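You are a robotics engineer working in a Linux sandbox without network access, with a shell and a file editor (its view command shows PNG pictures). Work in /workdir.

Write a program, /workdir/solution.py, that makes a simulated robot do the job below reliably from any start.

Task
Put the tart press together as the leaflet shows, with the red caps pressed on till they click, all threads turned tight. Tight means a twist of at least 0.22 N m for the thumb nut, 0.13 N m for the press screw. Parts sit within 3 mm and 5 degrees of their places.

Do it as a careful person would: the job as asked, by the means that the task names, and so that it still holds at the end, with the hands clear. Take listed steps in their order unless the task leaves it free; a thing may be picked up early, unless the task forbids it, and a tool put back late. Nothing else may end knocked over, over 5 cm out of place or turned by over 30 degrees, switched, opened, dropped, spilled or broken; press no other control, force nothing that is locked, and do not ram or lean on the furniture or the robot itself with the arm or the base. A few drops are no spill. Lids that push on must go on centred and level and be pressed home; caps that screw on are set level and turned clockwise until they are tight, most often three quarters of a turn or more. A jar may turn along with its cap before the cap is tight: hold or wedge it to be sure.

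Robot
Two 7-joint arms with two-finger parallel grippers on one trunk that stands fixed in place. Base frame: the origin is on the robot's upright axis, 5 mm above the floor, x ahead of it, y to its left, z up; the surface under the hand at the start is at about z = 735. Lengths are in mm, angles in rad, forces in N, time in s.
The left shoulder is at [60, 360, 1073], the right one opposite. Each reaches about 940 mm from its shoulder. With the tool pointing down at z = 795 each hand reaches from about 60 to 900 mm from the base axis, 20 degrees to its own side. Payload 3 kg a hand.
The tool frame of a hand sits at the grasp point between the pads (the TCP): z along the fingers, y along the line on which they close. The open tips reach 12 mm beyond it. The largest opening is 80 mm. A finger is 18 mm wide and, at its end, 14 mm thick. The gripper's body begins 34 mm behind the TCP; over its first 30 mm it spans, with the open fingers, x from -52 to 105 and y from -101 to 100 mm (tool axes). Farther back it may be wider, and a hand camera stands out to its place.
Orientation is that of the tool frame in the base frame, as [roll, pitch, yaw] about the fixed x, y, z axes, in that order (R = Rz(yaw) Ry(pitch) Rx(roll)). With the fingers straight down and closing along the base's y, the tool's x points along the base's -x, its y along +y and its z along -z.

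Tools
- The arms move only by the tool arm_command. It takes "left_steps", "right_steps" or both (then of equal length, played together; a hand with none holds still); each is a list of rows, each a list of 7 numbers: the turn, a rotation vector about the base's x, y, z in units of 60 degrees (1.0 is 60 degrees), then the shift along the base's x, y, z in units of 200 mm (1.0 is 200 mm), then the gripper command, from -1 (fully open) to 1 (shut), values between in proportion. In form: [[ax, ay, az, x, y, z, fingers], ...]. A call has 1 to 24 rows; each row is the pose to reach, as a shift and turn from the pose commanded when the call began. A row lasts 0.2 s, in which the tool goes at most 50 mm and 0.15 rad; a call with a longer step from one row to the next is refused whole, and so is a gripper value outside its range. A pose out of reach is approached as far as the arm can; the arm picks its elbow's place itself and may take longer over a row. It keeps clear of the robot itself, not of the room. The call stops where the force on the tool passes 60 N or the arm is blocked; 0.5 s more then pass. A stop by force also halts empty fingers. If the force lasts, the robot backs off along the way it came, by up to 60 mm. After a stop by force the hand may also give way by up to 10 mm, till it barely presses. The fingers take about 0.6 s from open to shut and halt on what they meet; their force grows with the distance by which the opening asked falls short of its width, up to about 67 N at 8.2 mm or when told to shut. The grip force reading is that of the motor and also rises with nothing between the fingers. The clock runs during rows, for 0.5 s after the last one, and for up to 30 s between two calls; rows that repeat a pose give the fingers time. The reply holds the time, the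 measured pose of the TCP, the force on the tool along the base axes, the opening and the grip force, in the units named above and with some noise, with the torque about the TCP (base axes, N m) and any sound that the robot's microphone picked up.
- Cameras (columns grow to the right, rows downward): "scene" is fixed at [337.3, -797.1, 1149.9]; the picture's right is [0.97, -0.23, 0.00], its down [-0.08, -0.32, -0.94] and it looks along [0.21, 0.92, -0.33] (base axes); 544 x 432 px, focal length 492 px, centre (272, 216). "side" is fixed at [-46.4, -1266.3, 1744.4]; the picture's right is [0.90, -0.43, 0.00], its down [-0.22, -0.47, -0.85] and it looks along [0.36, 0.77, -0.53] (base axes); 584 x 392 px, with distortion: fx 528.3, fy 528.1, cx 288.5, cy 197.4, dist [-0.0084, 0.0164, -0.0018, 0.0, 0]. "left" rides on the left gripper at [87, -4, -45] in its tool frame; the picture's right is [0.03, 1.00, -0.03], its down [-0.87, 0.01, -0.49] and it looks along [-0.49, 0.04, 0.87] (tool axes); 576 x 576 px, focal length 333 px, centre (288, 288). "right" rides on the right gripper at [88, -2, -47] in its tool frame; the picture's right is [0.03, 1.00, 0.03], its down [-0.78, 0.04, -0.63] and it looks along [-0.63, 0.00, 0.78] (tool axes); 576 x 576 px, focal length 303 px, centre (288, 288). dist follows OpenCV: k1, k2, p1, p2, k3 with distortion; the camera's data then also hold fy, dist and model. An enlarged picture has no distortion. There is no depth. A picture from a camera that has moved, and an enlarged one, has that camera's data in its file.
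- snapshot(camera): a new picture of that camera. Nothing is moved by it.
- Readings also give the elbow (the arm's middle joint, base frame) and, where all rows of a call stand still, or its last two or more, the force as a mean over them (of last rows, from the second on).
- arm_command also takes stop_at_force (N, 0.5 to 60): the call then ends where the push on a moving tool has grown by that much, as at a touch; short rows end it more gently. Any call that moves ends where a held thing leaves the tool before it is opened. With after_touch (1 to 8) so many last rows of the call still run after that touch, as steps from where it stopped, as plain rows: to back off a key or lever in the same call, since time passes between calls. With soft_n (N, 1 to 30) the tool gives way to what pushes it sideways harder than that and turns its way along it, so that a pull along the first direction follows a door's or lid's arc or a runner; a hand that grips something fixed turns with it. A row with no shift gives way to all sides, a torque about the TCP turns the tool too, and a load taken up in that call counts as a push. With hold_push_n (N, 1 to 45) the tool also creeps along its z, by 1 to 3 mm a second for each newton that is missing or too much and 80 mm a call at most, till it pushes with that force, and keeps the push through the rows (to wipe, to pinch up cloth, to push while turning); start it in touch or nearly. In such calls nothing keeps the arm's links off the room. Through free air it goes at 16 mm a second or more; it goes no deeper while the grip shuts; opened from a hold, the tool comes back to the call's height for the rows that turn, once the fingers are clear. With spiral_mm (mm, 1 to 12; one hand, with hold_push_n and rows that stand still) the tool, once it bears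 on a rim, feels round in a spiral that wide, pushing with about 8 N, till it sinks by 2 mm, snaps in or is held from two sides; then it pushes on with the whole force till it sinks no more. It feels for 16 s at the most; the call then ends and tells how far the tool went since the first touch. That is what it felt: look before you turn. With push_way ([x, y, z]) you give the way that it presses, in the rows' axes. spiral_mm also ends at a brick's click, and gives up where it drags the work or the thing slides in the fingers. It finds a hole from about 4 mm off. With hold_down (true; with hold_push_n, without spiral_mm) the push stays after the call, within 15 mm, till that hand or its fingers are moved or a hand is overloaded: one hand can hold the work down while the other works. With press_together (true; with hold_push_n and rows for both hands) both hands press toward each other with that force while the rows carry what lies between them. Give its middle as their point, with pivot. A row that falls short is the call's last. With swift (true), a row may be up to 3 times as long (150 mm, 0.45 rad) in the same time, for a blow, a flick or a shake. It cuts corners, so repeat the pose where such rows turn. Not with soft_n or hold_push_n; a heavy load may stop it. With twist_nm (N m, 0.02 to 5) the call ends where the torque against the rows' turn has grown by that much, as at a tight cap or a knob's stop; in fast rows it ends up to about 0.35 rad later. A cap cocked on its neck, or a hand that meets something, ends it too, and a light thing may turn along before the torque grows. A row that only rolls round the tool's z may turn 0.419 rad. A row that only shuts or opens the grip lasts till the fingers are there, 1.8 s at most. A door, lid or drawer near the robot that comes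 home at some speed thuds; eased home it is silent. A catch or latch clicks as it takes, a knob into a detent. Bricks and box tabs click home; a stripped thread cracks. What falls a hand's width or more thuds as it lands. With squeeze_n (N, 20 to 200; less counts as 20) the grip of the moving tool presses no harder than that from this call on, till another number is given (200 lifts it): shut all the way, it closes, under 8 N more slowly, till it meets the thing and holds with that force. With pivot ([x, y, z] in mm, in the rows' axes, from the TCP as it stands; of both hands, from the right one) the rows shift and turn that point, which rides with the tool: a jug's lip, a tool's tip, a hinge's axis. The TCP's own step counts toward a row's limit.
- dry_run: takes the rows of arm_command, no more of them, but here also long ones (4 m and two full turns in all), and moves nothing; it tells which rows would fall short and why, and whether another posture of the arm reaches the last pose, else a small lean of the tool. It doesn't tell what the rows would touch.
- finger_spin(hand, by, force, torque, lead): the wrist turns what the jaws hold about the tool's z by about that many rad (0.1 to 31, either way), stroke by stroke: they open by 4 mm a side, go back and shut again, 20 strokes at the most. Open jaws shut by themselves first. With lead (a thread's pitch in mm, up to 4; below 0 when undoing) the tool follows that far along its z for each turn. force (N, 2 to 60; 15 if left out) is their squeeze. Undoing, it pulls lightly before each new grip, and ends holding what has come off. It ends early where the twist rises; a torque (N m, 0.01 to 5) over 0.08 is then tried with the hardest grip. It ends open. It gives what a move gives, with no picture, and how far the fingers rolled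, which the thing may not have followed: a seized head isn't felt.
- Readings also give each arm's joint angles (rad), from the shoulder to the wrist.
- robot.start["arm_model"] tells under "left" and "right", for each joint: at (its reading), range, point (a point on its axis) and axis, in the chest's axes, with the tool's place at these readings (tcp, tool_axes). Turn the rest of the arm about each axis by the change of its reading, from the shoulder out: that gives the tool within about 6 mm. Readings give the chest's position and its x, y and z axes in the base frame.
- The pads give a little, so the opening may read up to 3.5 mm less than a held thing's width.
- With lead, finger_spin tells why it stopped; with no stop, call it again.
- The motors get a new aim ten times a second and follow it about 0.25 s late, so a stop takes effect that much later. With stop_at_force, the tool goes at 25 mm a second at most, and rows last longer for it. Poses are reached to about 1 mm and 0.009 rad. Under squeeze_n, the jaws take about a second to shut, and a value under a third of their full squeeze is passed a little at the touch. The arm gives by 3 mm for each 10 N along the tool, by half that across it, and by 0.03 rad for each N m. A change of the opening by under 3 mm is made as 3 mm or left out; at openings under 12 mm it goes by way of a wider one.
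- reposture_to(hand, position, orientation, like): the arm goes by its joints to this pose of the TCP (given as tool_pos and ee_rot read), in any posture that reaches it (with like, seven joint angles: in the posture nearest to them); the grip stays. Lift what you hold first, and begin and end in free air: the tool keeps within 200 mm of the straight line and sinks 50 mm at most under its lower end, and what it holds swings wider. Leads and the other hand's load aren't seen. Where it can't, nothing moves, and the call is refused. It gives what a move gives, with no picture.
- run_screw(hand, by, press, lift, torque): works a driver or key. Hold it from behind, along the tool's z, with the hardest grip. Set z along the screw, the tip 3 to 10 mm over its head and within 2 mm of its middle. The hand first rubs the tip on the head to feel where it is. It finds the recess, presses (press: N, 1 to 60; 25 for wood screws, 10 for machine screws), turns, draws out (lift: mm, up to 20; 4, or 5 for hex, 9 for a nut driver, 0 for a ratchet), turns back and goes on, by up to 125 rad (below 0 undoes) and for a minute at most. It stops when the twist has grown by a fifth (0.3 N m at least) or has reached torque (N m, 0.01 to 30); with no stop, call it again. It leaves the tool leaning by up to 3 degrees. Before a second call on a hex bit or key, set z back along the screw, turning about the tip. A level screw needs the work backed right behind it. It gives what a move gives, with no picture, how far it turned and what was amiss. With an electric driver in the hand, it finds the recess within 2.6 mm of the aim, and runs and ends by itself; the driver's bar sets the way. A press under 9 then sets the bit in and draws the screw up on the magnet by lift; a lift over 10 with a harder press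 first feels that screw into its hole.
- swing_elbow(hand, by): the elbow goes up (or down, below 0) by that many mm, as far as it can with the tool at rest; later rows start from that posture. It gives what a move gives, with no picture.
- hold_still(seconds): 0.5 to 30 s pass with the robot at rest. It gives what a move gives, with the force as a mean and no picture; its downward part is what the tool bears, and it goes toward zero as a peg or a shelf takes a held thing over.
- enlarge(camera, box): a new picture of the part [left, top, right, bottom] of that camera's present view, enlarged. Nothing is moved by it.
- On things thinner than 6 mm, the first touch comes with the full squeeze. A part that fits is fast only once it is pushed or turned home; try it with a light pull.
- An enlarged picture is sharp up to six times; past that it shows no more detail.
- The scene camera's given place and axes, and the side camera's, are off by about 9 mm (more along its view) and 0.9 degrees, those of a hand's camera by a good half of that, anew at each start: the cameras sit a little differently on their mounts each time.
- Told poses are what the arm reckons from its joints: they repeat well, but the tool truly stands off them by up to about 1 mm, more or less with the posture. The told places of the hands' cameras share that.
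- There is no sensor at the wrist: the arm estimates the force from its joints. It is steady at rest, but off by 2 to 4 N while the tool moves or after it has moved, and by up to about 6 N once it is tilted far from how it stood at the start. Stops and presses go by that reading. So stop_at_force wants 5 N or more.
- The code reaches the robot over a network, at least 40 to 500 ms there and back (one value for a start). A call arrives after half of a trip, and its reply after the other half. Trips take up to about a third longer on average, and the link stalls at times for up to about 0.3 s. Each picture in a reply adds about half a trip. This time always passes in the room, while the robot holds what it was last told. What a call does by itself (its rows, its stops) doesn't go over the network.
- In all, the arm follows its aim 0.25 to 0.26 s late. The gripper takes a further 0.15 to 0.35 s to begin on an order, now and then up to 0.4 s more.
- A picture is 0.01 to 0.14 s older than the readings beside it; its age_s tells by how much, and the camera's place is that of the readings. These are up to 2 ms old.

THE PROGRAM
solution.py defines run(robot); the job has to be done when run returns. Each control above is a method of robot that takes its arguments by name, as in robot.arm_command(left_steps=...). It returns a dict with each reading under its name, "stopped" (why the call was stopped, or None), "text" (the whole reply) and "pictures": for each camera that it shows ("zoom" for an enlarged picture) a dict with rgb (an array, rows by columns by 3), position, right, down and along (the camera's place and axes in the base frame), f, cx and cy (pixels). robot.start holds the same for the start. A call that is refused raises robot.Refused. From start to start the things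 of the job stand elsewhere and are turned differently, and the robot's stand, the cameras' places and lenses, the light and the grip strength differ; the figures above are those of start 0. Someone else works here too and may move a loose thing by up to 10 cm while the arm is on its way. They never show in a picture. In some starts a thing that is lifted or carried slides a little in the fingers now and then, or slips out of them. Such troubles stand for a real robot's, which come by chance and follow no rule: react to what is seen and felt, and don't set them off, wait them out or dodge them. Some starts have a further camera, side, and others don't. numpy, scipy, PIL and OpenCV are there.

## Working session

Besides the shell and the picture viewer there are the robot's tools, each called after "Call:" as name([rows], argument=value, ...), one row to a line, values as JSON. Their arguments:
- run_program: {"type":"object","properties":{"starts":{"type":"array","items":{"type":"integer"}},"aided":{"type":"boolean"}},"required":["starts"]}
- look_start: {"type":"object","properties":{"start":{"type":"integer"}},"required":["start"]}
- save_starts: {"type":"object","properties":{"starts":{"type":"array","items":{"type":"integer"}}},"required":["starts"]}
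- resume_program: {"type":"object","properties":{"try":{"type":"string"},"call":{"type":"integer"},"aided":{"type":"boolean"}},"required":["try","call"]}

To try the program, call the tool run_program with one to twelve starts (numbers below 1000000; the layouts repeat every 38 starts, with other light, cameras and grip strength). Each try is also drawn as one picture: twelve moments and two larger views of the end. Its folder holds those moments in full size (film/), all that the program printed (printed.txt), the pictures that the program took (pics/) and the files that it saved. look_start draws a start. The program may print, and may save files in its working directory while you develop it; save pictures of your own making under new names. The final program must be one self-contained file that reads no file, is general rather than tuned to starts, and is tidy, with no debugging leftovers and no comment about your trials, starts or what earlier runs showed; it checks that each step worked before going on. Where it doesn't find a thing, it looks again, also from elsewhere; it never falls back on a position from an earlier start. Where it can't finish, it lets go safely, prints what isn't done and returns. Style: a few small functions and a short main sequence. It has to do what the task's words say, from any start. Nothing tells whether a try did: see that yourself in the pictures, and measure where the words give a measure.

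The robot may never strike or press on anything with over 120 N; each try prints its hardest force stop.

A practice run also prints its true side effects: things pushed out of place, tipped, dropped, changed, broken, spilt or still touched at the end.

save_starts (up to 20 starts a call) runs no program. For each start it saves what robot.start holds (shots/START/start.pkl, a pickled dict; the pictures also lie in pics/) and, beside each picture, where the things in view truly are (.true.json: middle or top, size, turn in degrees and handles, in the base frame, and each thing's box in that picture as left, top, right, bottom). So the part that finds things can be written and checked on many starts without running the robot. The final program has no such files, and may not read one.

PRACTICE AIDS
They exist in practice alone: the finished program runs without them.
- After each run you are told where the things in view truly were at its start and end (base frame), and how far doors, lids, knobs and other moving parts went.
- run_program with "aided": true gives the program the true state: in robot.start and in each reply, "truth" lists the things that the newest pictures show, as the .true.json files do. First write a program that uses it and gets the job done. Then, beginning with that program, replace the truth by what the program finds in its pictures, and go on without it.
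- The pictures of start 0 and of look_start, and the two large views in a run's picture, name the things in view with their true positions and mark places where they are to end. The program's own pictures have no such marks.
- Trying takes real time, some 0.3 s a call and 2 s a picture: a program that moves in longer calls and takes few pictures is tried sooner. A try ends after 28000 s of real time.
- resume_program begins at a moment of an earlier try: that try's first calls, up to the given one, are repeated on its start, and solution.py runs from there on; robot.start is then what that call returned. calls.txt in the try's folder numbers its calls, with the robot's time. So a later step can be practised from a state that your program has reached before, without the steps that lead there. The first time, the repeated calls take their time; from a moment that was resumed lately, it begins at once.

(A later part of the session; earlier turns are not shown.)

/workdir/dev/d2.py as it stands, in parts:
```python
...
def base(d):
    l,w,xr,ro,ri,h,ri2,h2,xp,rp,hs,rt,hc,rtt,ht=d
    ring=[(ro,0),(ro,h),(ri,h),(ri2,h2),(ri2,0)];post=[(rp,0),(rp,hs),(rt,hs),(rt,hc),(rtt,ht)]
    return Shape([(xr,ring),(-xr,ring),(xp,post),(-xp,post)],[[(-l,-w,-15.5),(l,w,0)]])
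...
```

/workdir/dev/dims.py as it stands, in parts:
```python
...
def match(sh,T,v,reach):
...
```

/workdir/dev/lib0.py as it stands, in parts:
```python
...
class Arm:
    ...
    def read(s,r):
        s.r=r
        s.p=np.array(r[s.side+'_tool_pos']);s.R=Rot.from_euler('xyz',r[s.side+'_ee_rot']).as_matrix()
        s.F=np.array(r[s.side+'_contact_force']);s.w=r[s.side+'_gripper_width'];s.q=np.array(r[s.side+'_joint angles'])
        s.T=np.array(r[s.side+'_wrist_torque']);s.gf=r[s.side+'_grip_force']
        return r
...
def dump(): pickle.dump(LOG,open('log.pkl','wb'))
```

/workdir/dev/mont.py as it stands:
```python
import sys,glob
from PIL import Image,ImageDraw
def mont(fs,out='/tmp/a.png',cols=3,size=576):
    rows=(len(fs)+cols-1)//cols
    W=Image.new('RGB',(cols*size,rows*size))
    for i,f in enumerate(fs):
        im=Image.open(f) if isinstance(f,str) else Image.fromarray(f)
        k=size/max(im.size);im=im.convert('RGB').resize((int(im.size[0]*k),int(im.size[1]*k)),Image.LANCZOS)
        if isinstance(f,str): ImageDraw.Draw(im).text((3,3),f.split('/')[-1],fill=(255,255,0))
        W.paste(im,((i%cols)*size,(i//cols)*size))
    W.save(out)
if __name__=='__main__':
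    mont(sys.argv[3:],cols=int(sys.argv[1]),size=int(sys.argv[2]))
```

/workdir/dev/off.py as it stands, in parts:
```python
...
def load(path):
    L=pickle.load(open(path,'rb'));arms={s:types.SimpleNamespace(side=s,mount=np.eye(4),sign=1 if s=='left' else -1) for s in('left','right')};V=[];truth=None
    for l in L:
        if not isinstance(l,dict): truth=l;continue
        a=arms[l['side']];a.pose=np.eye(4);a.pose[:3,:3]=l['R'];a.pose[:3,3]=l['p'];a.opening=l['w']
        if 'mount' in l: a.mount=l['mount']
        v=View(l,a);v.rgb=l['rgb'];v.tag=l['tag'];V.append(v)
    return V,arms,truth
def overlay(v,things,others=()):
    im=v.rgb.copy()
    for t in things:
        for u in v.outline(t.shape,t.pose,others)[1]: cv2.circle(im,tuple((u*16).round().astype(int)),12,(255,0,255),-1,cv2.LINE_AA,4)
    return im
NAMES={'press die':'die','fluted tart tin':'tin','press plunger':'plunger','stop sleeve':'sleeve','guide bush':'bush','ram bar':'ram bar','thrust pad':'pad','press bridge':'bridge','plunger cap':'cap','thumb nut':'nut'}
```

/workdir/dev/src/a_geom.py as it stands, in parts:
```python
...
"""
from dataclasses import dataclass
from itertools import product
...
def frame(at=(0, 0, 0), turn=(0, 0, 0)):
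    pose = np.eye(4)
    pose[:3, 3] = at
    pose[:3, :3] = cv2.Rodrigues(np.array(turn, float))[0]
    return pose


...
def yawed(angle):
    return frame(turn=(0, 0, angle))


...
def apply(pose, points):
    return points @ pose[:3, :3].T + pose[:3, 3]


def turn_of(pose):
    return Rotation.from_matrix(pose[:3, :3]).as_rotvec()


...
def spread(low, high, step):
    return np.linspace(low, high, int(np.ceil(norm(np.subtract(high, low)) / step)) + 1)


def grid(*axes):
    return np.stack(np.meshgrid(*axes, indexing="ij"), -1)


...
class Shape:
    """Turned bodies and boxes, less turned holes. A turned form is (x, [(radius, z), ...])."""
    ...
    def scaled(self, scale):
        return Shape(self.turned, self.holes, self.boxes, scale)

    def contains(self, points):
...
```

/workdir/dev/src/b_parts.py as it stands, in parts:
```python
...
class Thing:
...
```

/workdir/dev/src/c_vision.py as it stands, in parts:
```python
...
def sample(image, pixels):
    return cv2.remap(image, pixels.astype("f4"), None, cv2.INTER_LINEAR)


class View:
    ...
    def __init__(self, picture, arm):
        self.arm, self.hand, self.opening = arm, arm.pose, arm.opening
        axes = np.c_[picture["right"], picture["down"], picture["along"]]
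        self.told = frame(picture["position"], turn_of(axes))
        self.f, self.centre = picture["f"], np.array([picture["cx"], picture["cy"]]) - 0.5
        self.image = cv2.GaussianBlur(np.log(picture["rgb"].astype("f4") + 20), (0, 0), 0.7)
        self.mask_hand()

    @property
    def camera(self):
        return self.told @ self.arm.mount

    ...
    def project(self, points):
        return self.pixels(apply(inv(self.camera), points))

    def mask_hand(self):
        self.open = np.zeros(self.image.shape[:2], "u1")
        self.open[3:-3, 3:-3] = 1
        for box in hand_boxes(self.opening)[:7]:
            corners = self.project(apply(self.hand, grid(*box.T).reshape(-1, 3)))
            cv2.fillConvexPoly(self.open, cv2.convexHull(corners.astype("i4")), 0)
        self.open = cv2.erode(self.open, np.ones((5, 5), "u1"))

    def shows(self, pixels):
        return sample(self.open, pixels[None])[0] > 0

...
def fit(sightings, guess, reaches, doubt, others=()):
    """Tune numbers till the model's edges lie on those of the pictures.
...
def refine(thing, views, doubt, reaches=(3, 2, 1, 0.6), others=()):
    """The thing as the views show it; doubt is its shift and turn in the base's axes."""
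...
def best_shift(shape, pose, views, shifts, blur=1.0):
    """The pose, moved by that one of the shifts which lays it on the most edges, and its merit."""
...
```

View /tmp/a.png

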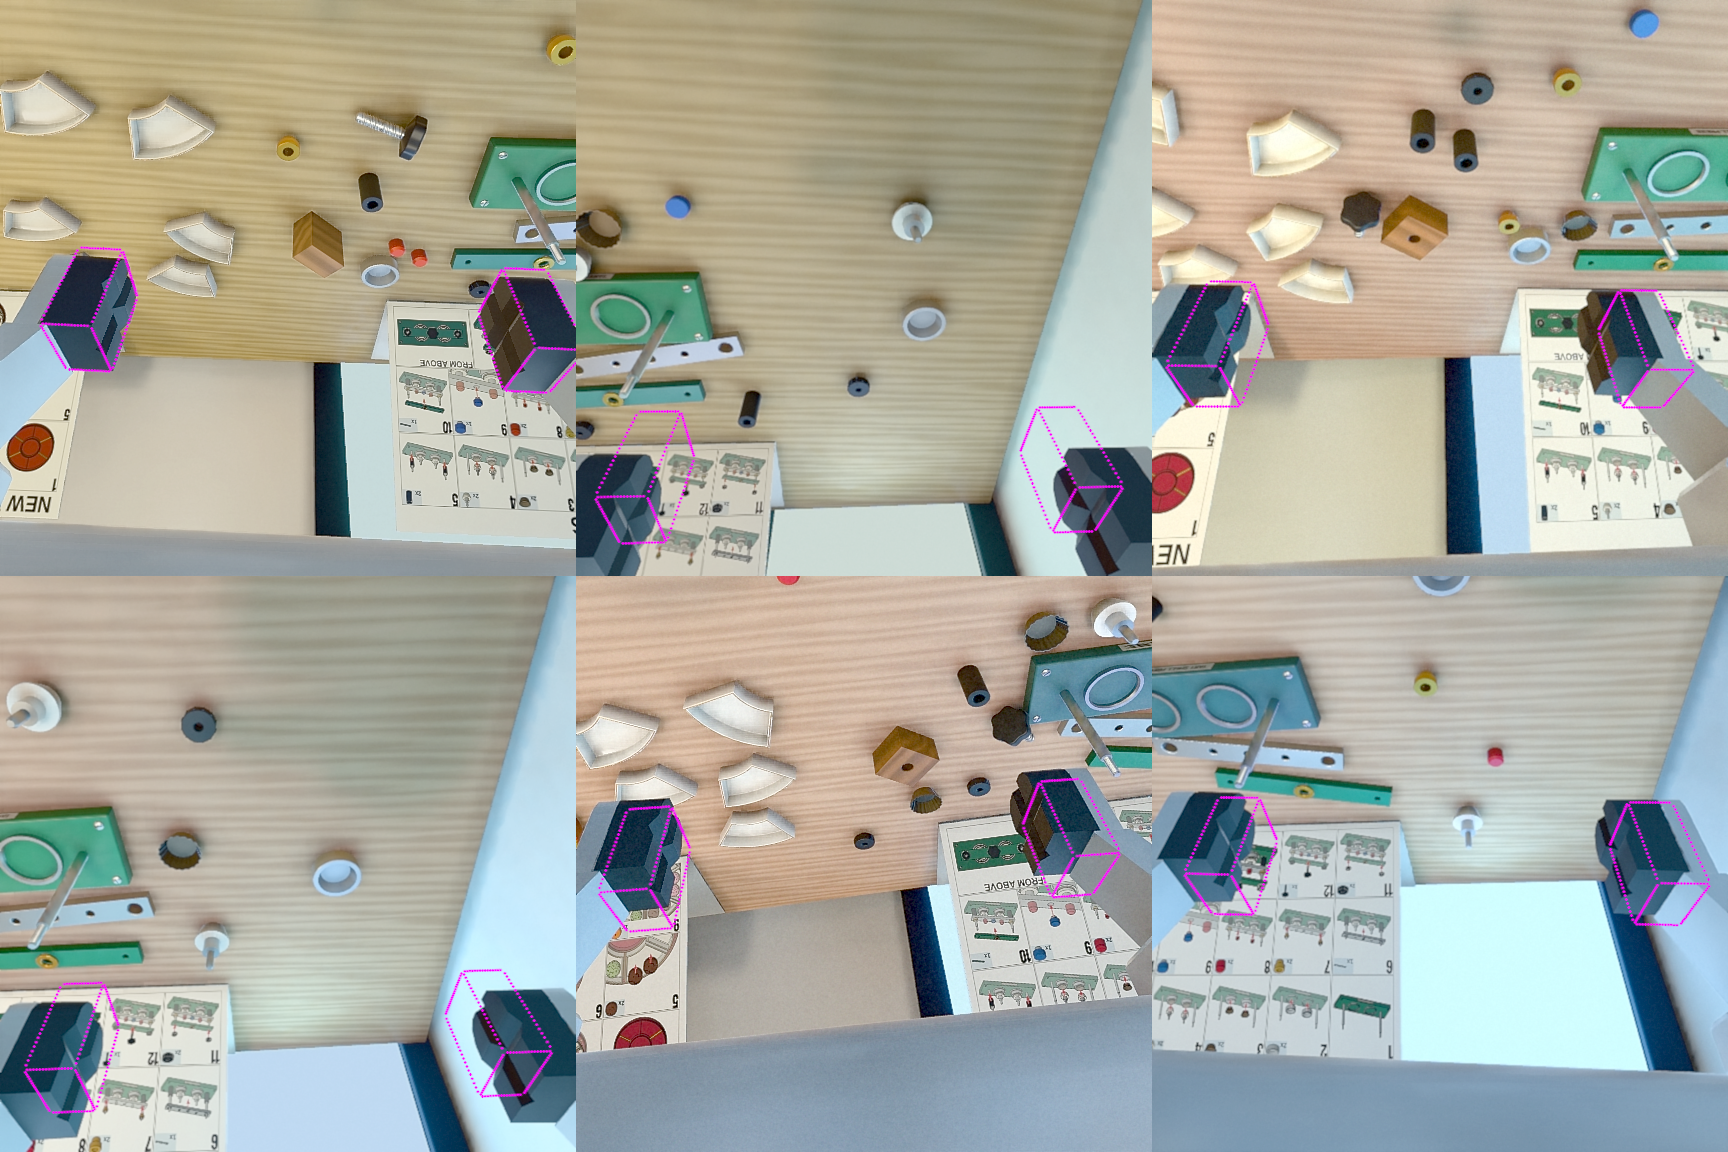

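```bash
cd /workdir && python3 - <<'E'
import re
p='dev/src/c_vision.py';s=open(p).read()
s=s.replace("""        self.image = cv2.GaussianBlur(np.log(picture["rgb"].astype("f4") + 20), (0, 0), 0.7)
        self.mask_hand()
""","""        self.image = cv2.GaussianBlur(np.log(picture["rgb"].astype("f4") + 20), (0, 0), 0.7)
        self.open = np.pad(np.ones(np.subtract(self.image.shape[:2], 6), "u1"), 3)
""")
s=s.replace("""        self.open = np.zeros(self.image.shape[:2], "u1")
        self.open[3:-3, 3:-3] = 1
""","")
s=s.replace("""        self.open = cv2.erode(self.open, np.ones((5, 5), "u1"))
""","""        self.open = cv2.erode(self.open, np.ones((5, 5), "u1"))
        return self
""")
open(p,'w').write(s)
E
cat > /tmp/t.py <<'E'
exec(open('/workdir/dev/off.py').read())
PADS=Shape(boxes=[((-8.5,y,-5.4),(8.5,y+9.2,11.2)) for y in (40,-49.2)])
ims=[]
for st in (0,1,3,5,6,8,10,11):
    V,arms,truth=load(f'runs/008_start{st}/log.pkl')
    for side,vs in (('right',V[:7]),('left',V[8:15])):
        t0=time.time()
        arm=arms[side];v=vs[0]
        steps=np.arange(-12,12.1,1.5)
        pose,m=best_shift(PADS,v.hand,[v],grid(steps,steps,steps).reshape(-1,3),1)
        guess=v.told[:3,:3].T@(v.hand-pose)[:3,3]
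        def sightings(n):
            arm.mount=frame(n)
            return [(v,PADS,v.hand) for v in vs]
        n,sc=fit(sightings,guess,(2,1.5,1,.6),np.full(3,10.))
        sightings(n)
        print(st,side,guess,n,round(m,2),round(sc,2),round(time.time()-t0,1))
        z=V[7 if side=='right' else 15]
        im=overlay(z,[Thing('p',PADS,z.hand)]);y=int(np.clip(z.project(z.hand[:3,3])[1],100,476))
        ims.append((255*(im[y-100:y+100]/255)**0.6).astype('u1'))
W=np.vstack([np.hstack(ims[i:i+2]) for i in range(0,16,2)]);cv2.imwrite('/tmp/a.png',W[...,::-1])
E
python3 /tmp/t.py
```

```text
0 right [-4.64  3.31  2.83] [-4.33  3.64  2.68] 0.8 0.84 0.3
0 left [-0.67  1.92 14.86] [-0.48  1.18 14.61] 0.54 0.86 0.2
1 right [ 4.8  -0.38 -3.88] [ 5.    0.57 -3.35] 0.84 0.8 0.2
1 left [-0.11  2.54 10.3 ] [-0.64  2.6   9.82] 0.72 0.85 0.2
3 right [ 3.32  2.65 -3.35] [ 2.57  3.01 -3.66] 0.75 0.83 0.2
3 left [4.54 3.27 0.46] [4.7  2.86 0.93] 0.75 0.77 0.2
5 right [-1.76 -3.48 -2.7 ] [-1.26 -2.92 -2.81] 0.82 0.79 0.2
5 left [ 1.94  2.46 -3.56] [ 1.79  2.27 -3.73] 0.74 0.81 0.2
6 right [-4.58  0.71  1.01] [-3.72  1.41  1.87] 0.73 0.75 0.2
6 left [ 1.51  5.42 -5.39] [ 0.86  5.44 -4.95] 0.76 0.87 0.2
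8 right [-2.86  0.92  4.24] [-3.61  1.35  4.29] 0.69 0.85 0.2
8 left [-0.26 -2.26  3.88] [-1.02 -0.68  5.7 ] 0.65 0.81 0.2
10 right [ 1.28  0.92 -6.69] [ 1.93  1.01 -5.91] 0.8 0.87 0.2
10 left [ 1.4  -1.03  1.21] [ 1.36 -0.97  1.1 ] 0.83 0.87 0.2
11 right [0. 0. 0.] [-0.3  -0.25  0.28] 0.82 0.88 0.2
11 left [  1.05   0.86 -10.08] [ 0.94  2.05 -8.91] 0.78 0.8 0.2
```

View /tmp/a.png

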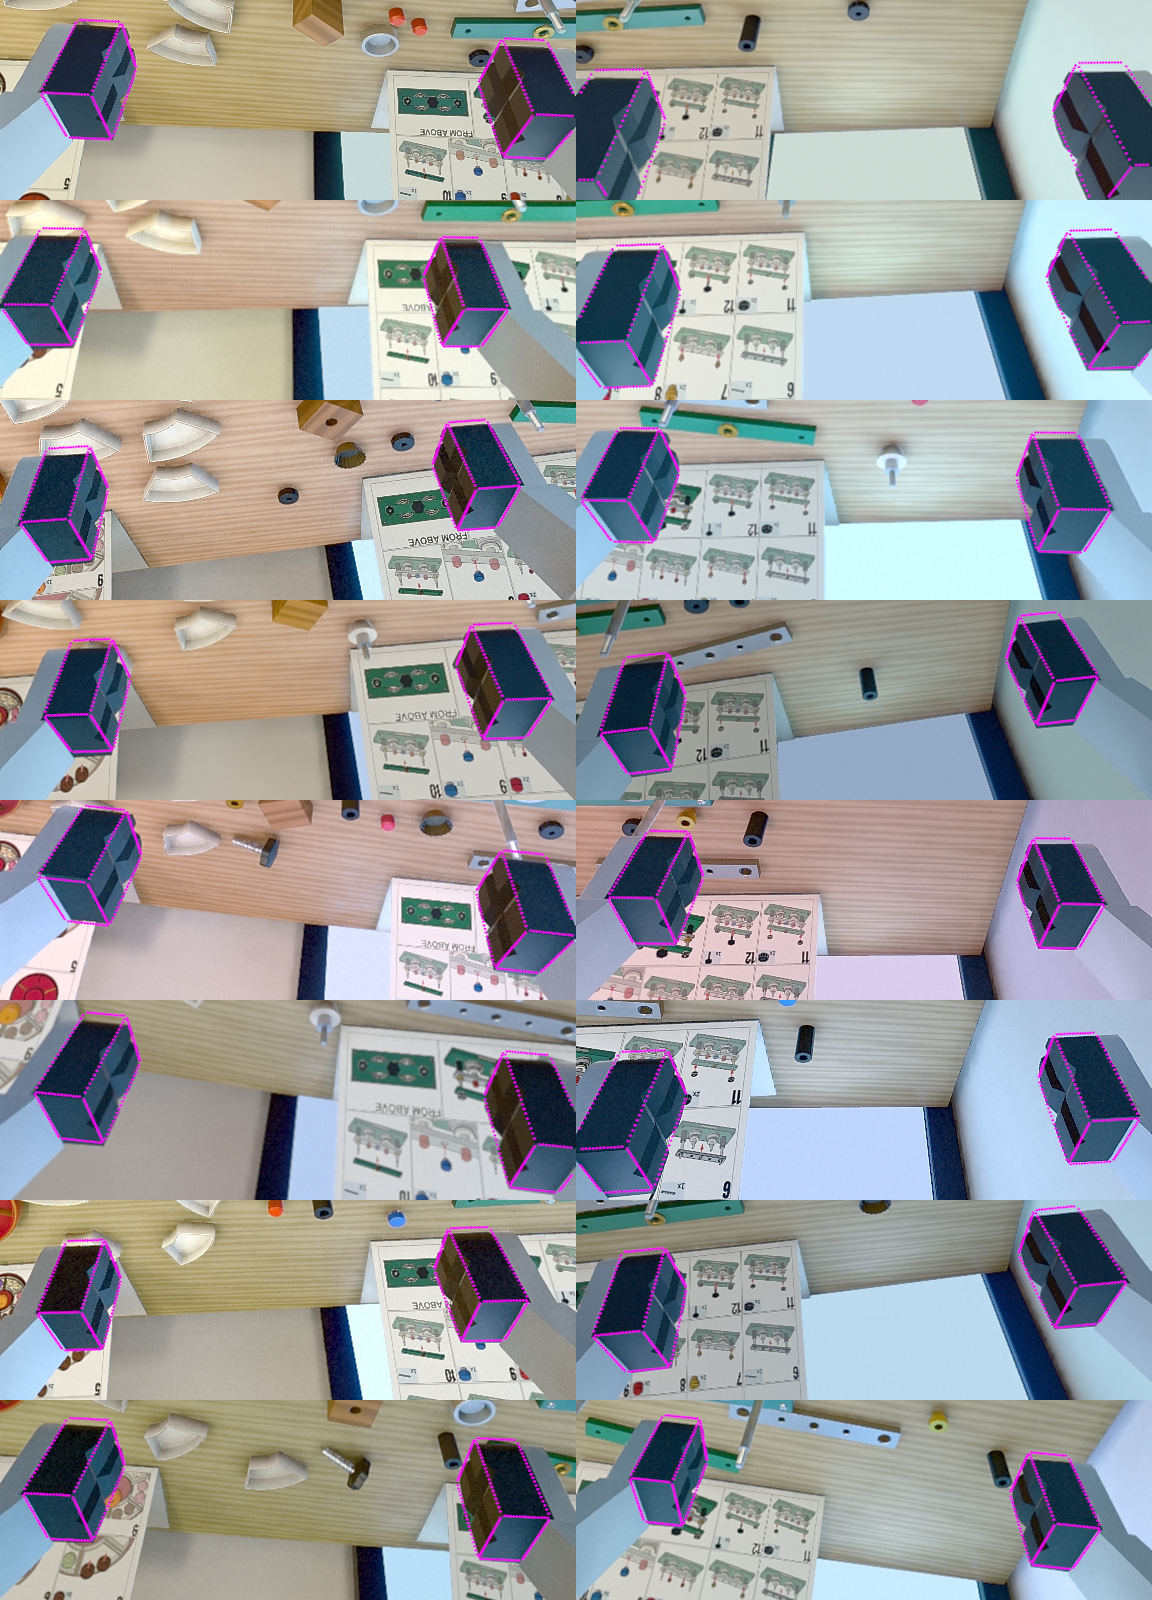

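```bash
cd /workdir && cat > dev/src/d_search.py <<'E'
# ---------------------------------------------------------------- finding things

class EdgeMap:
    """The level edges on which several views agree, as seen from above at 1 mm a cell."""

    def __init__(self, views, level, low, high):
        self.level, self.low = level, np.array(low, float)
        self.size = tuple(np.subtract(high, low).astype(int))
        self.layers = []
        cells = grid(*(np.arange(-100, n + 100) + a for a, n in zip(low, self.size)), [level])[:, :, 0].astype("f4")
        for view in views:
            eye, pixels = view.camera[:3, 3], view.project(cells)
            coarse = np.maximum(norm(cells - eye.astype("f4"), axis=2) / view.f, 1).astype("f4")
            image = sample(view.image, pixels)
            dx, dy = (cv2.Sobel(image, -1, *order, scale=1 / 8) for order in ((0, 1), (1, 0)))
            xx, yy, xy = (cv2.transform(a * b, np.ones((1, 3))) for a, b in ((dx, dx), (dy, dy), (dx, dy)))
            weight = sample(view.open, pixels) / coarse ** 2
            gain = weight / (cv2.dilate(xx + yy, np.ones((3, 3))) + (0.1 / coarse) ** 2)
            self.layers.append((eye, np.dstack([(xx - yy) * gain, 2 * xy * gain, weight]).astype("f4")))

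    def at(self, height):
        """Edges at that height over the level: cosine and sine of twice the normal's angle."""
        total = 0
        for eye, layer in self.layers:
            zoom = (eye[2] - self.level) / (eye[2] - self.level - height)
            row, column = (eye[:2] - self.low) * (1 - zoom) + 100
            total = total + cv2.warpAffine(layer, np.array([[zoom, 0, column], [0, zoom, row]]), self.size[::-1],
                                           flags=cv2.INTER_LINEAR | cv2.WARP_INVERSE_MAP)
        return total[..., :2] / (total[..., 2:] + 0.1)

    def matches(self, shape, rim, foot, count, turns=(0,), step=1):
        """The poses, with the shape's origin at height foot, whose creases at its rim fit best."""
        field = cv2.GaussianBlur(self.at(foot + rim), (0, 0), 0.6 * step)[::step, ::step]
        points, tangents = (np.vstack(column) for column in zip(*shape.creases))
        on_rim = abs(points[:, 2] - rim) < 0.3
        points, tangents = points[on_rim] / step, tangents[on_rim]
        half = int(norm(points[:, :2], axis=1).max()) + 2
        best, best_turn = np.zeros((2, *field.shape[:2]), "f4")
        for turn in turns:
            kernel = np.zeros((2 * half + 1, 2 * half + 1, 2), "f4")
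            twice = 2 * (np.arctan2(tangents[:, 1], tangents[:, 0]) + turn)
            cells = np.rint(apply(yawed(turn), points)[:, :2] + half).astype(int)
            np.add.at(kernel, tuple(cells.T), -np.c_[np.cos(twice), np.sin(twice)] / len(points))
            merit = sum(cv2.filter2D(field[..., k], -1, kernel[..., k], borderType=0) for k in (0, 1))
            best_turn[merit > best] = turn
            best = np.maximum(best, merit)
        peaks = np.argwhere((best == ndimage.maximum_filter(best, 9)) & (best > 0.08))
        peaks = sorted(map(tuple, peaks), key=lambda cell: -best[cell])[:count]
        return [(frame((*(self.low + np.multiply(cell, step)), self.level + foot), (0, 0, best_turn[cell])), best[cell])
                for cell in peaks]


E
cat > /tmp/t.py <<'E'
exec(open('/workdir/dev/off.py').read())
PADS=Shape(boxes=[((-8.5,y,-5.4),(8.5,y+9.2,11.2)) for y in (40,-49.2)])
def padcal(arm,vs):
    v=vs[0]
    shifts=grid(spread(-12,12,1.5),spread(-12,12,1.5),spread(-24,24,2)).reshape(-1,3)@v.told[:3,:3].T
    pose,m=best_shift(PADS,v.hand,[v],shifts,1)
    guess=v.told[:3,:3].T@(v.hand-pose)[:3,3]
    def sightings(n):
        arm.mount=frame(n)
        return [(v,PADS,v.hand) for v in vs]
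    n,sc=fit(sightings,guess,(2,1.5,1,.6),np.full(3,10.))
    sightings(n)
ims=[]
for st in (0,3):
    V,arms,truth=load(f'runs/008_start{st}/log.pkl')
    padcal(arms['right'],V[:7]);padcal(arms['left'],V[8:15])
    vs=[v.mask_hand() for v in V[:7]+V[8:15]]
    table=truth[0]['centre'][2]-truth[0]['size'][2]/2
    t0=time.time()
    E=EdgeMap(vs,table,(260,-620),(1060,720));print(time.time()-t0)
    F=E.at(17);print(time.time()-t0)
    ims.append((norm(F,axis=2)*300).clip(0,255).astype('u1'))
    print([(p[:3,3],m) for p,m in E.matches(SHAPES['base'].scaled(.965),7*.965,19,3,np.arange(0,np.pi,.06),2)]);print(time.time()-t0)
cv2.imwrite('/tmp/a.png',np.vstack(ims))
E
python3 /tmp/t.py
```

```text
1.9783122539520264
2.045705556869507
[(array([588.,  24., 754.]), np.float32(0.25847697)), (array([634., -14., 754.]), np.float32(0.17736304)), (array([554.,   8., 754.]), np.float32(0.16780055))]
3.3918418884277344
1.9372735023498535
2.01627779006958
[(array([614.,  40., 764.]), np.float32(0.38782716)), (array([572., -14., 764.]), np.float32(0.24077618)), (array([576., -24., 764.]), np.float32(0.24038473))]
3.3964335918426514
```

View /tmp/a.png

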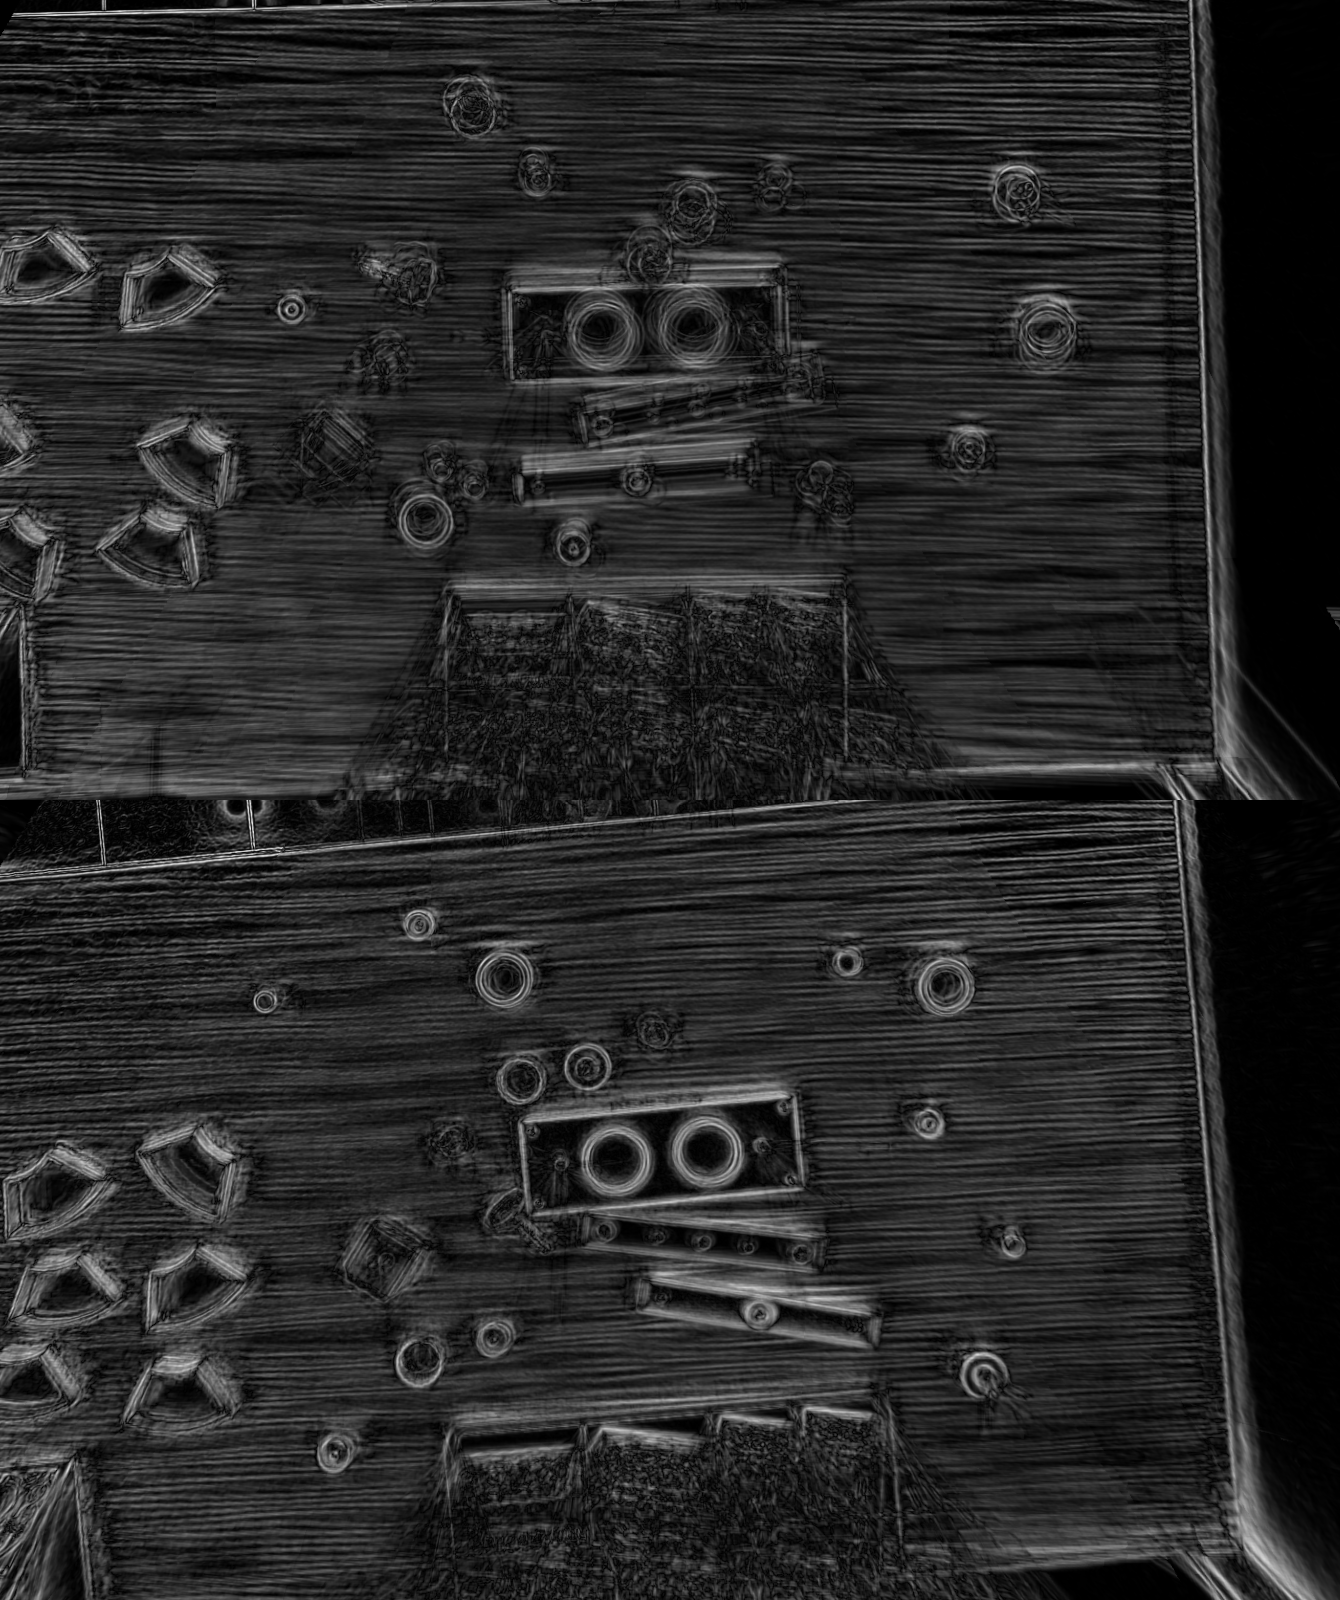

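```bash
cd /workdir && cat > dev/src/e_calib.py <<'E'
PADS = Shape(boxes=[((-8.5, y, -5.4), (8.5, y + 9.2, 11.2)) for y in (40, -49.2)])
WORK_AREA = (260, -620), (1060, 720)


def calibrate(arm, views):
    """Set the arm's camera mount from its open pads and the base. Returns the base as this arm sees it."""
    def pads(numbers):
        arm.mount = frame(numbers[:3], numbers[3:6])
        return [(view, PADS, view.hand) for view in bare]

    def pads_and_base(numbers):
        shape, pose = SHAPES["base"], frame(numbers[6:9], (0, 0, numbers[9])) @ np.diag([*[numbers[10]] * 3, 1])
        return pads(numbers) + [(view, shape, pose) for view in views]

    bare, camera = [deepcopy(view, {id(arm): arm}) for view in views[:3]], views[0].told[:3, :3]
    shifts = grid(spread(-12, 12, 1.5), spread(-12, 12, 1.5), spread(-24, 24, 2)).reshape(-1, 3)
    seen, _ = best_shift(PADS, views[0].hand, bare[:1], shifts @ camera.T)
    guess = [*(views[0].hand - seen)[:3, 3] @ camera, 0, 0, 0]
    mount, _ = fit(pads, guess, (2, 1.5, 1, 0.6), [10] * 3 + [1e-6] * 3)
    pads(mount)
    edges = EdgeMap([view.mask_hand() for view in views], 740, (400, -250), (850, 420))
    pose, _ = max((match for scale in (0.94, 0.99) for foot in range(5, 36, 6) for match in
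                   edges.matches(SHAPES["base"].scaled(scale), 7 * scale, foot, 1, np.arange(0, np.pi, 0.06), 3)),
                  key=lambda match: match[1])
    guess = [*mount, *pose[:3, 3], turn_of(pose)[2], 0.965]
    doubt = [3] * 3 + [0.003] * 3 + [10] * 3 + [0.1, 0.02]
    numbers, score = fit(pads_and_base, guess, (10, 8, 6, 4, 3, 2, 1.5, 1, 0.7), doubt)
    pads(numbers)
    print(np.array(guess), _)
    return numbers, score


E
sed -i 's/^from dataclasses import dataclass/from copy import deepcopy\nfrom dataclasses import dataclass/' dev/src/a_geom.py
cat > /tmp/t.py <<'E'
exec(open('/workdir/dev/off.py').read())
np.set_printoptions(precision=3)
M={}
for st in (0,1,3,5,6,8,10,11):
    V,arms,truth=load(f'runs/008_start{st}/log.pkl')
    for side,vs in (('right',V[:7]),('left',V[8:15])):
        t0=time.time()
        n,sc=calibrate(arms[side],vs);M[st,side]=n
        print(st,side,n[:3],n[3:6]*1000,n[6:],round(sc,2),round(time.time()-t0,1))
    print([t['size'][0]/250 for t in truth if t['name']=='ram bar'])
pickle.dump(M,open('dev/cal.pkl','wb'))
E
python3 /tmp/t.py
```

```text
[ -4.361   3.774   2.716   0.     -0.     -0.    592.     26.    751.      1.62    0.965] 0.38239735
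0 right [-4.708  4.017  2.637] [ 2.118  1.265 -5.439] [591.581  24.429 752.816   1.598   0.931] 0.82 3.9
[  3.334 -10.922 -10.876  -0.      0.      0.    574.     26.    769.      1.62    0.965] 0.29564208
0 left [ 0.163 -7.309 -6.926] [11.436  3.043 -1.66 ] [573.426  24.91  767.247   1.598   0.93 ] 0.58 3.8
[0.932]
[  5.001   0.748  -3.3    -0.      0.      0.    565.     17.    763.      1.62    0.965] 0.3807043
1 right [ 3.076  0.593 -3.686] [ 2.089 16.938 -1.735] [561.313  18.66  767.473   1.623   0.993] 0.72 3.8
[ -0.634   2.619   9.892   0.     -0.     -0.    562.     20.    763.      1.62    0.965] 0.40220302
1 left [-0.533  2.185 10.008] [-4.602 -3.213 -2.654] [560.523  18.757 767.643   1.624   0.993] 0.73 3.8
[0.996]
[  2.739   3.071  -3.652  -0.      0.      0.    616.     41.    757.      1.68    0.965] 0.38175184
3 right [ 2.365  3.207 -3.906] [3.771 4.741 3.808] [613.76   41.589 762.858   1.668   0.949] 0.84 4.0
[  4.668   2.915   0.857  -0.     -0.     -0.    613.     41.    763.      1.68    0.965] 0.40467072
3 left [3.806 2.582 0.962] [-2.167  5.077 -6.972] [614.22   41.988 763.674   1.667   0.95 ] 0.75 4.1
[0.952]
[ -1.342  -2.918  -2.982  -0.      0.      0.    625.     11.    751.      1.62    0.965] 0.3883061
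5 right [-1.488 -2.579 -2.869] [3.311 3.707 4.704] [624.064  14.072 751.769   1.641   0.924] 0.79 3.8
[  1.597   2.225  -3.785   0.     -0.     -0.    622.     14.    751.      1.62    0.965] 0.3933341
5 left [ 1.88   2.169 -3.724] [-0.956 -2.21  -0.472] [623.486  12.541 750.536   1.638   0.927] 0.76 3.8
[0.928]
[ -3.707   1.508   1.983  -0.     -0.     -0.    619.    -10.    763.      1.56    0.965] 0.3917902
6 right [-4.53   1.649  1.594] [  3.506   1.866 -14.107] [620.465 -11.368 760.08    1.595   0.939] 0.77 3.9
[  0.864   5.463  -4.967  -0.      0.      0.    619.    -13.    757.      1.56    0.965] 0.40092975
6 left [ 0.273  5.377 -4.945] [-1.012  5.723  0.032] [620.51  -12.029 759.556   1.594   0.939] 0.85 3.9
[0.94]
[ -3.562   1.441   4.448   0.      0.      0.    577.    -49.    757.      1.44    0.965] 0.40214556
8 right [-3.06   1.83   4.091] [ 6.169 -2.361  4.727] [575.393 -48.399 757.505   1.468   0.954] 0.67 3.8
[ -0.902  -0.668   5.646  -0.      0.      0.    574.    -49.    757.      1.5     0.965] 0.38060117
8 left [-0.493 -1.134  5.72 ] [-2.659  1.341 10.02 ] [574.536 -48.459 757.061   1.467   0.954] 0.82 3.9
[0.956]
[  1.831   0.956  -5.902  -0.     -0.     -0.    586.     41.    751.      1.62    0.965] 0.38003713
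10 right [ 2.573  0.22  -5.555] [-7.777 -6.398  0.874] [588.769  39.168 757.53    1.624   0.994] 0.8 4.1
[  1.322  -0.898   1.151   0.      0.      0.    589.     38.    757.      1.62    0.965] 0.40222895
10 left [ 1.955 -1.127  1.142] [-1.993 -4.583  3.328] [588.997  38.414 757.869   1.623   0.994] 0.79 4.0
[0.996]
[ -0.329  -0.26    0.166  -0.     -0.      0.    655.    119.    763.      1.5     0.965] 0.39272982
11 right [ 0.488 -0.039  0.107] [ 2.245 -6.041  3.443] [656.64  115.809 765.286   1.519   0.943] 0.76 3.9
[  0.917   2.044  -8.791   0.     -0.     -0.    658.    116.    763.      1.5     0.965] 0.42838207
11 left [ 1.702  2.021 -8.777] [-0.596 -6.334  1.783] [656.899 115.457 765.225   1.518   0.944] 0.76 3.9
[0.944]
```

```bash
cd /workdir && python3 - <<'E'
p='dev/src/e_calib.py';s=open(p).read()
s=s.replace("return [(view, PADS, view.hand) for view in bare]","return [(bare, PADS, bare.hand)] * 3")
s=s.replace("""    bare, camera = [deepcopy(view, {id(arm): arm}) for view in views[:3]], views[0].told[:3, :3]
""","""    bare, camera = deepcopy(views[0], {id(arm): arm}), views[0].told[:3, :3]
    bare.image = np.mean([view.image for view in views], 0)
""").replace("bare[:1]","[bare]").replace("    print(np.array(guess), _)\n","")
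open(p,'w').write(s)
E
python3 /tmp/t.py
```

```text
0 right [-4.655  4.005  2.498] [ 1.935  1.114 -5.415] [591.571  24.421 752.932   1.598   0.932] 0.82 3.8
0 left [-0.861  1.394 15.656] [11.909  1.808 -2.052] [591.963  24.441 751.962   1.598   0.93 ] 0.71 3.9
[0.932]
1 right [ 3.009  0.356 -3.543] [ 1.855 17.019 -1.427] [561.319  18.648 767.309   1.623   0.993] 0.72 3.8
1 left [-0.351  2.283 10.155] [-4.263 -3.692 -2.638] [560.555  18.727 767.531   1.624   0.993] 0.73 3.9
[0.996]
3 right [ 2.293  3.423 -3.893] [4.17  4.846 3.873] [613.792  41.576 762.915   1.668   0.949] 0.84 3.9
3 left [3.766 2.606 1.033] [-2.003  5.165 -6.962] [614.232  41.976 763.577   1.667   0.95 ] 0.75 4.1
[0.952]
5 right [-1.485 -2.687 -2.546] [3.606 3.673 4.631] [624.072  14.068 751.368   1.641   0.924] 0.79 3.7
5 left [ 2.192  2.35  -3.543] [-0.386 -2.853 -0.77 ] [623.537  12.56  750.455   1.638   0.927] 0.77 3.8
[0.928]
6 right [-4.716  1.589  1.758] [  3.555   2.257 -13.914] [620.503 -11.38  759.964   1.595   0.939] 0.78 3.8
6 left [ 0.217  5.391 -4.551] [-0.488  5.782  0.176] [620.533 -12.059 759.112   1.594   0.939] 0.86 3.9
[0.94]
8 right [-3.144  2.05   4.189] [ 6.782 -2.042  4.694] [575.393 -48.344 757.451   1.468   0.954] 0.67 3.9
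8 left [-0.503 -1.258  5.521] [-3.119  1.367  9.899] [574.507 -48.464 757.26    1.467   0.954] 0.83 3.8
[0.956]
10 right [ 2.462  0.415 -5.477] [-7.309 -6.137  0.852] [588.787  39.179 757.495   1.624   0.994] 0.81 3.8
10 left [ 1.842 -1.021  1.133] [-1.761 -4.393  3.422] [588.986  38.391 757.872   1.623   0.994] 0.79 3.8
[0.996]
11 right [ 0.433 -0.226  0.133] [ 1.912 -5.968  3.581] [656.647 115.768 765.274   1.519   0.943] 0.76 3.9
11 left [ 1.834  2.199 -8.831] [-0.361 -6.581  1.638] [656.942 115.468 765.323   1.518   0.944] 0.76 4.1
[0.944]
```

```bash
cd /workdir && cat >> dev/off.py <<'E'
def survey_of(st):
    M=pickle.load(open('/workdir/dev/cal.pkl','rb'))
    V,arms,truth=load(f'/workdir/runs/008_start{st}/log.pkl')
    for s in arms: arms[s].mount=frame(M[st,s][:3],M[st,s][3:6])
    n=(M[st,'left']+M[st,'right'])/2
    return [v.mask_hand() for v in V[:7]+V[8:15]],frame(n[6:9],(0,0,n[9])),n[10],truth
E
cat > /tmp/t.py <<'E'
exec(open('/workdir/dev/off.py').read())
def colour(thing,views):
    out=[]
    for v in views:
        P=thing.shape.cloud;P=P[thing.shape.contains(P*[.9,.9,.95])]*[.9,.9,.95]
        u=v.project(apply(thing.pose,P));ok=v.shows(u)
        if ok.all(): out.append(np.median(sample(v.image,u[None])[0],0))
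    return np.median(out,0) if out else np.zeros(3)
R=[]
for st in (0,1,3,5,6,8,10,11):
    vs,base,s,truth=survey_of(st);table=base[2,3]-20*s
    t0=time.time()
    E=EdgeMap(vs,table,*WORK_AREA)
    for name,k in KINDS.items():
        if name=='screw':continue
        sh=SHAPES[name].scaled(s)
        ms=E.matches(sh,k.rim*s,0,len(k.seats)+3,*((np.arange(0,np.pi,.035),2) if sh.boxes else ()))
        line_=f'{st} {name:8s}'
        for p,m in ms:
            near=[v for v in sorted(vs,key=lambda v:norm(v.camera[:3,3]-p[:3,3])) if v.shows(v.project(apply(p,sh.cloud))).all()][:3]
            t=refine(Thing(name,sh,p),near,(3,3,0,0,0,.05 if sh.boxes else 0),(2,1))
            d,nm=min((norm(np.array(x['centre'][:2])-t.at[:2]),NAMES[x['name']]) for x in truth)
            c=colour(t,near);R.append((st,name,nm if d<8 else '-',d,m,t.score,c))
            line_+=f" | {nm[:4] if d<8 else '-':4s} {min(d,9.9):.1f} {m:.2f} {t.score:.2f}"
        if st in(0,5):print(line_)
    print(time.time()-t0)
pickle.dump(R,open('/tmp/R.pkl','wb'))
for name in KINDS:
    T=[r for r in R if r[1]==name==r[2]];F=[r for r in R if r[1]==name!=r[2]]
    if not T: continue
    C=np.array([r[6] for r in T]);C=np.c_[C.mean(1),C[:,0]-C[:,1],C[:,1]-C[:,2]]
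    print(name,len(T),'err',max(r[3] for r in T).round(1),'merit',np.round([min(r[4] for r in T),max(r[4] for r in F)],2),'score',np.round([min(r[5] for r in T),max(r[5] for r in F)],2),C.min(0),C.max(0))
E
python3 /tmp/t.py
```

```text
0 die      | die  0.6 0.55 0.86 | die  0.9 0.54 0.84 | plun 1.6 0.31 0.48 | plun 1.3 0.30 0.42 | -    9.9 0.28 0.44
0 tin      | plun 2.0 0.46 0.46 | plun 2.1 0.46 0.53 | die  1.8 0.44 0.56 | die  1.6 0.44 0.53 | tin  0.3 0.43 0.69
0 plunger  | plun 1.4 0.36 0.69 | plun 1.3 0.36 0.79 | die  1.3 0.33 0.45 | tin  1.0 0.30 0.34 | tin  1.4 0.27 0.43
0 sleeve   | slee 1.0 0.57 0.85 | slee 1.1 0.57 0.76 | -    9.9 0.19 0.40 | -    9.9 0.18 0.41 | plun 0.9 0.14 0.50
0 ram bar  | ram  1.0 0.36 0.66 | brid 0.9 0.31 0.45 | -    9.9 0.20 0.34 | -    9.9 0.20 0.33
0 bush     | bush 1.3 0.54 0.85 | bush 1.0 0.53 0.91 | brid 0.2 0.40 0.45 | pad  3.8 0.25 0.21 | -    9.9 0.24 0.35
0 cap      | pad  0.3 0.50 0.21 | cap  1.1 0.49 0.85 | cap  1.3 0.44 0.80 | brid 3.1 0.44 0.34 | brid 3.9 0.42 0.38
0 pad      | pad  0.9 0.60 0.76 | brid 3.1 0.40 0.33 | bush 1.1 0.37 0.39 | cap  0.3 0.36 0.59
0 bridge   | brid 0.9 0.46 0.73 | ram  1.0 0.30 0.58 | -    9.9 0.25 0.37 | -    9.9 0.24 0.37
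0 nut      | nut  1.0 0.53 0.80 | -    9.9 0.51 0.78 | brid 0.7 0.45 0.35 | bush 0.4 0.34 0.39 | bush 4.2 0.25 0.49
7.893560171127319
7.832526206970215
8.538705110549927
5 die      | die  0.2 0.56 0.92 | die  1.0 0.54 0.90 | tin  0.5 0.29 0.46 | -    9.9 0.29 0.33 | -    9.9 0.28 0.35
5 tin      | tin  0.7 0.47 0.63 | tin  0.8 0.46 0.66 | die  0.6 0.44 0.51 | die  1.8 0.43 0.57 | plun 2.6 0.40 0.61
5 plunger  | plun 1.5 0.36 0.76 | tin  0.2 0.33 0.36 | tin  1.1 0.32 0.33 | die  0.6 0.30 0.37 | die  1.7 0.29 0.37
5 sleeve   | slee 0.8 0.51 0.89 | slee 1.6 0.50 0.67 | -    9.9 0.19 0.38 | -    9.9 0.19 0.48 | -    9.9 0.18 0.34
5 ram bar  | ram  1.0 0.41 0.61 | brid 0.7 0.33 0.41 | -    9.9 0.20 0.33 | -    9.9 0.20 0.32
5 bush     | bush 0.5 0.54 0.73 | bush 1.4 0.48 0.85 | brid 0.6 0.42 0.63 | pad  3.8 0.28 0.33 | nut  2.6 0.26 0.33
5 cap      | pad  2.0 0.57 0.39 | cap  1.2 0.47 0.83 | cap  1.4 0.46 0.84 | brid 2.4 0.44 0.40 | -    9.9 0.39 0.35
5 pad      | pad  1.1 0.60 0.83 | brid 3.5 0.41 0.40 | bush 1.5 0.37 0.45 | bush 2.6 0.36 0.44
5 bridge   | brid 0.8 0.47 0.68 | ram  0.9 0.36 0.53 | -    9.9 0.25 0.32 | -    9.9 0.24 0.28
5 nut      | nut  0.4 0.51 0.75 | -    9.9 0.50 0.68 | brid 1.6 0.42 0.35 | bush 1.7 0.36 0.35 | bush 2.0 0.29 0.31
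9.196717500686646
9.35548710823059
9.316152095794678
8.453214168548584
8.391120195388794
die 16 err 1.2 merit [0.54 0.33] score [0.69 0.56] [ 4.5  -0.16 -0.24] [ 5.54  0.13 -0.01]
tin 14 err 1.6 merit [0.43 0.46] score [0.44 0.65] [ 3.85 -0.05 -0.12] [4.68 0.27 0.42]
plunger 15 err 1.5 merit [0.28 0.35] score [0.62 0.5 ] [ 4.89 -0.26 -0.22] [5.28 0.07 0.03]
sleeve 16 err 1.6 merit [0.5  0.33] score [0.67 0.5 ] [ 3.58 -0.48 -0.17] [3.97 0.18 0.2 ]
ram bar 8 err 1.8 merit [0.36 0.36] score [0.51 0.53] [ 4.87 -0.17 -0.24] [ 5.36 -0.01 -0.  ]
bush 16 err 1.7 merit [0.48 0.43] score [0.44 0.63] [4.27 0.07 0.58] [5.12 0.34 1.53]
cap 16 err 1.4 merit [0.44 0.61] score [0.54 0.48] [ 4.1   0.77 -0.52] [4.57 1.43 0.49]
pad 8 err 1.2 merit [0.58 0.48] score [0.7  0.61] [ 4.32 -1.34 -0.71] [ 4.78 -0.52 -0.52]
bridge 8 err 1.0 merit [0.42 0.37] score [0.61 0.62] [ 4.37 -1.2  -0.02] [ 4.57 -0.65  0.14]
nut 8 err 1.0 merit [0.49 0.53] score [0.7  0.89] [ 3.69 -0.26 -0.29] [4.48 0.03 0.07]
```

```bash
cd /workdir && cat > /tmp/t.py <<'E'
exec(open('/workdir/dev/off.py').read())
ims=[]
for st in (0,5,6,11):
    vs,base,s,truth=survey_of(st);table=base[2,3]-20*s
    E=EdgeMap(vs,table,*WORK_AREA)
    hs=np.arange(8,72,2);S=np.array([norm(cv2.GaussianBlur(E.at(h),(0,0),.7),axis=2) for h in hs])
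    m=S.max(0);h=hs[S.argmax(0)]
    im=cv2.applyColorMap((h*3.5).astype('u1'),cv2.COLORMAP_JET)*((m-.3)*5).clip(0,1)[...,None]
    ims.append(im.astype('u1')[100:700,:900])
cv2.imwrite('/tmp/a.png',np.vstack([np.hstack(ims[:2]),np.hstack(ims[2:])]))
E
python3 /tmp/t.py
```

```text
(no output)
```

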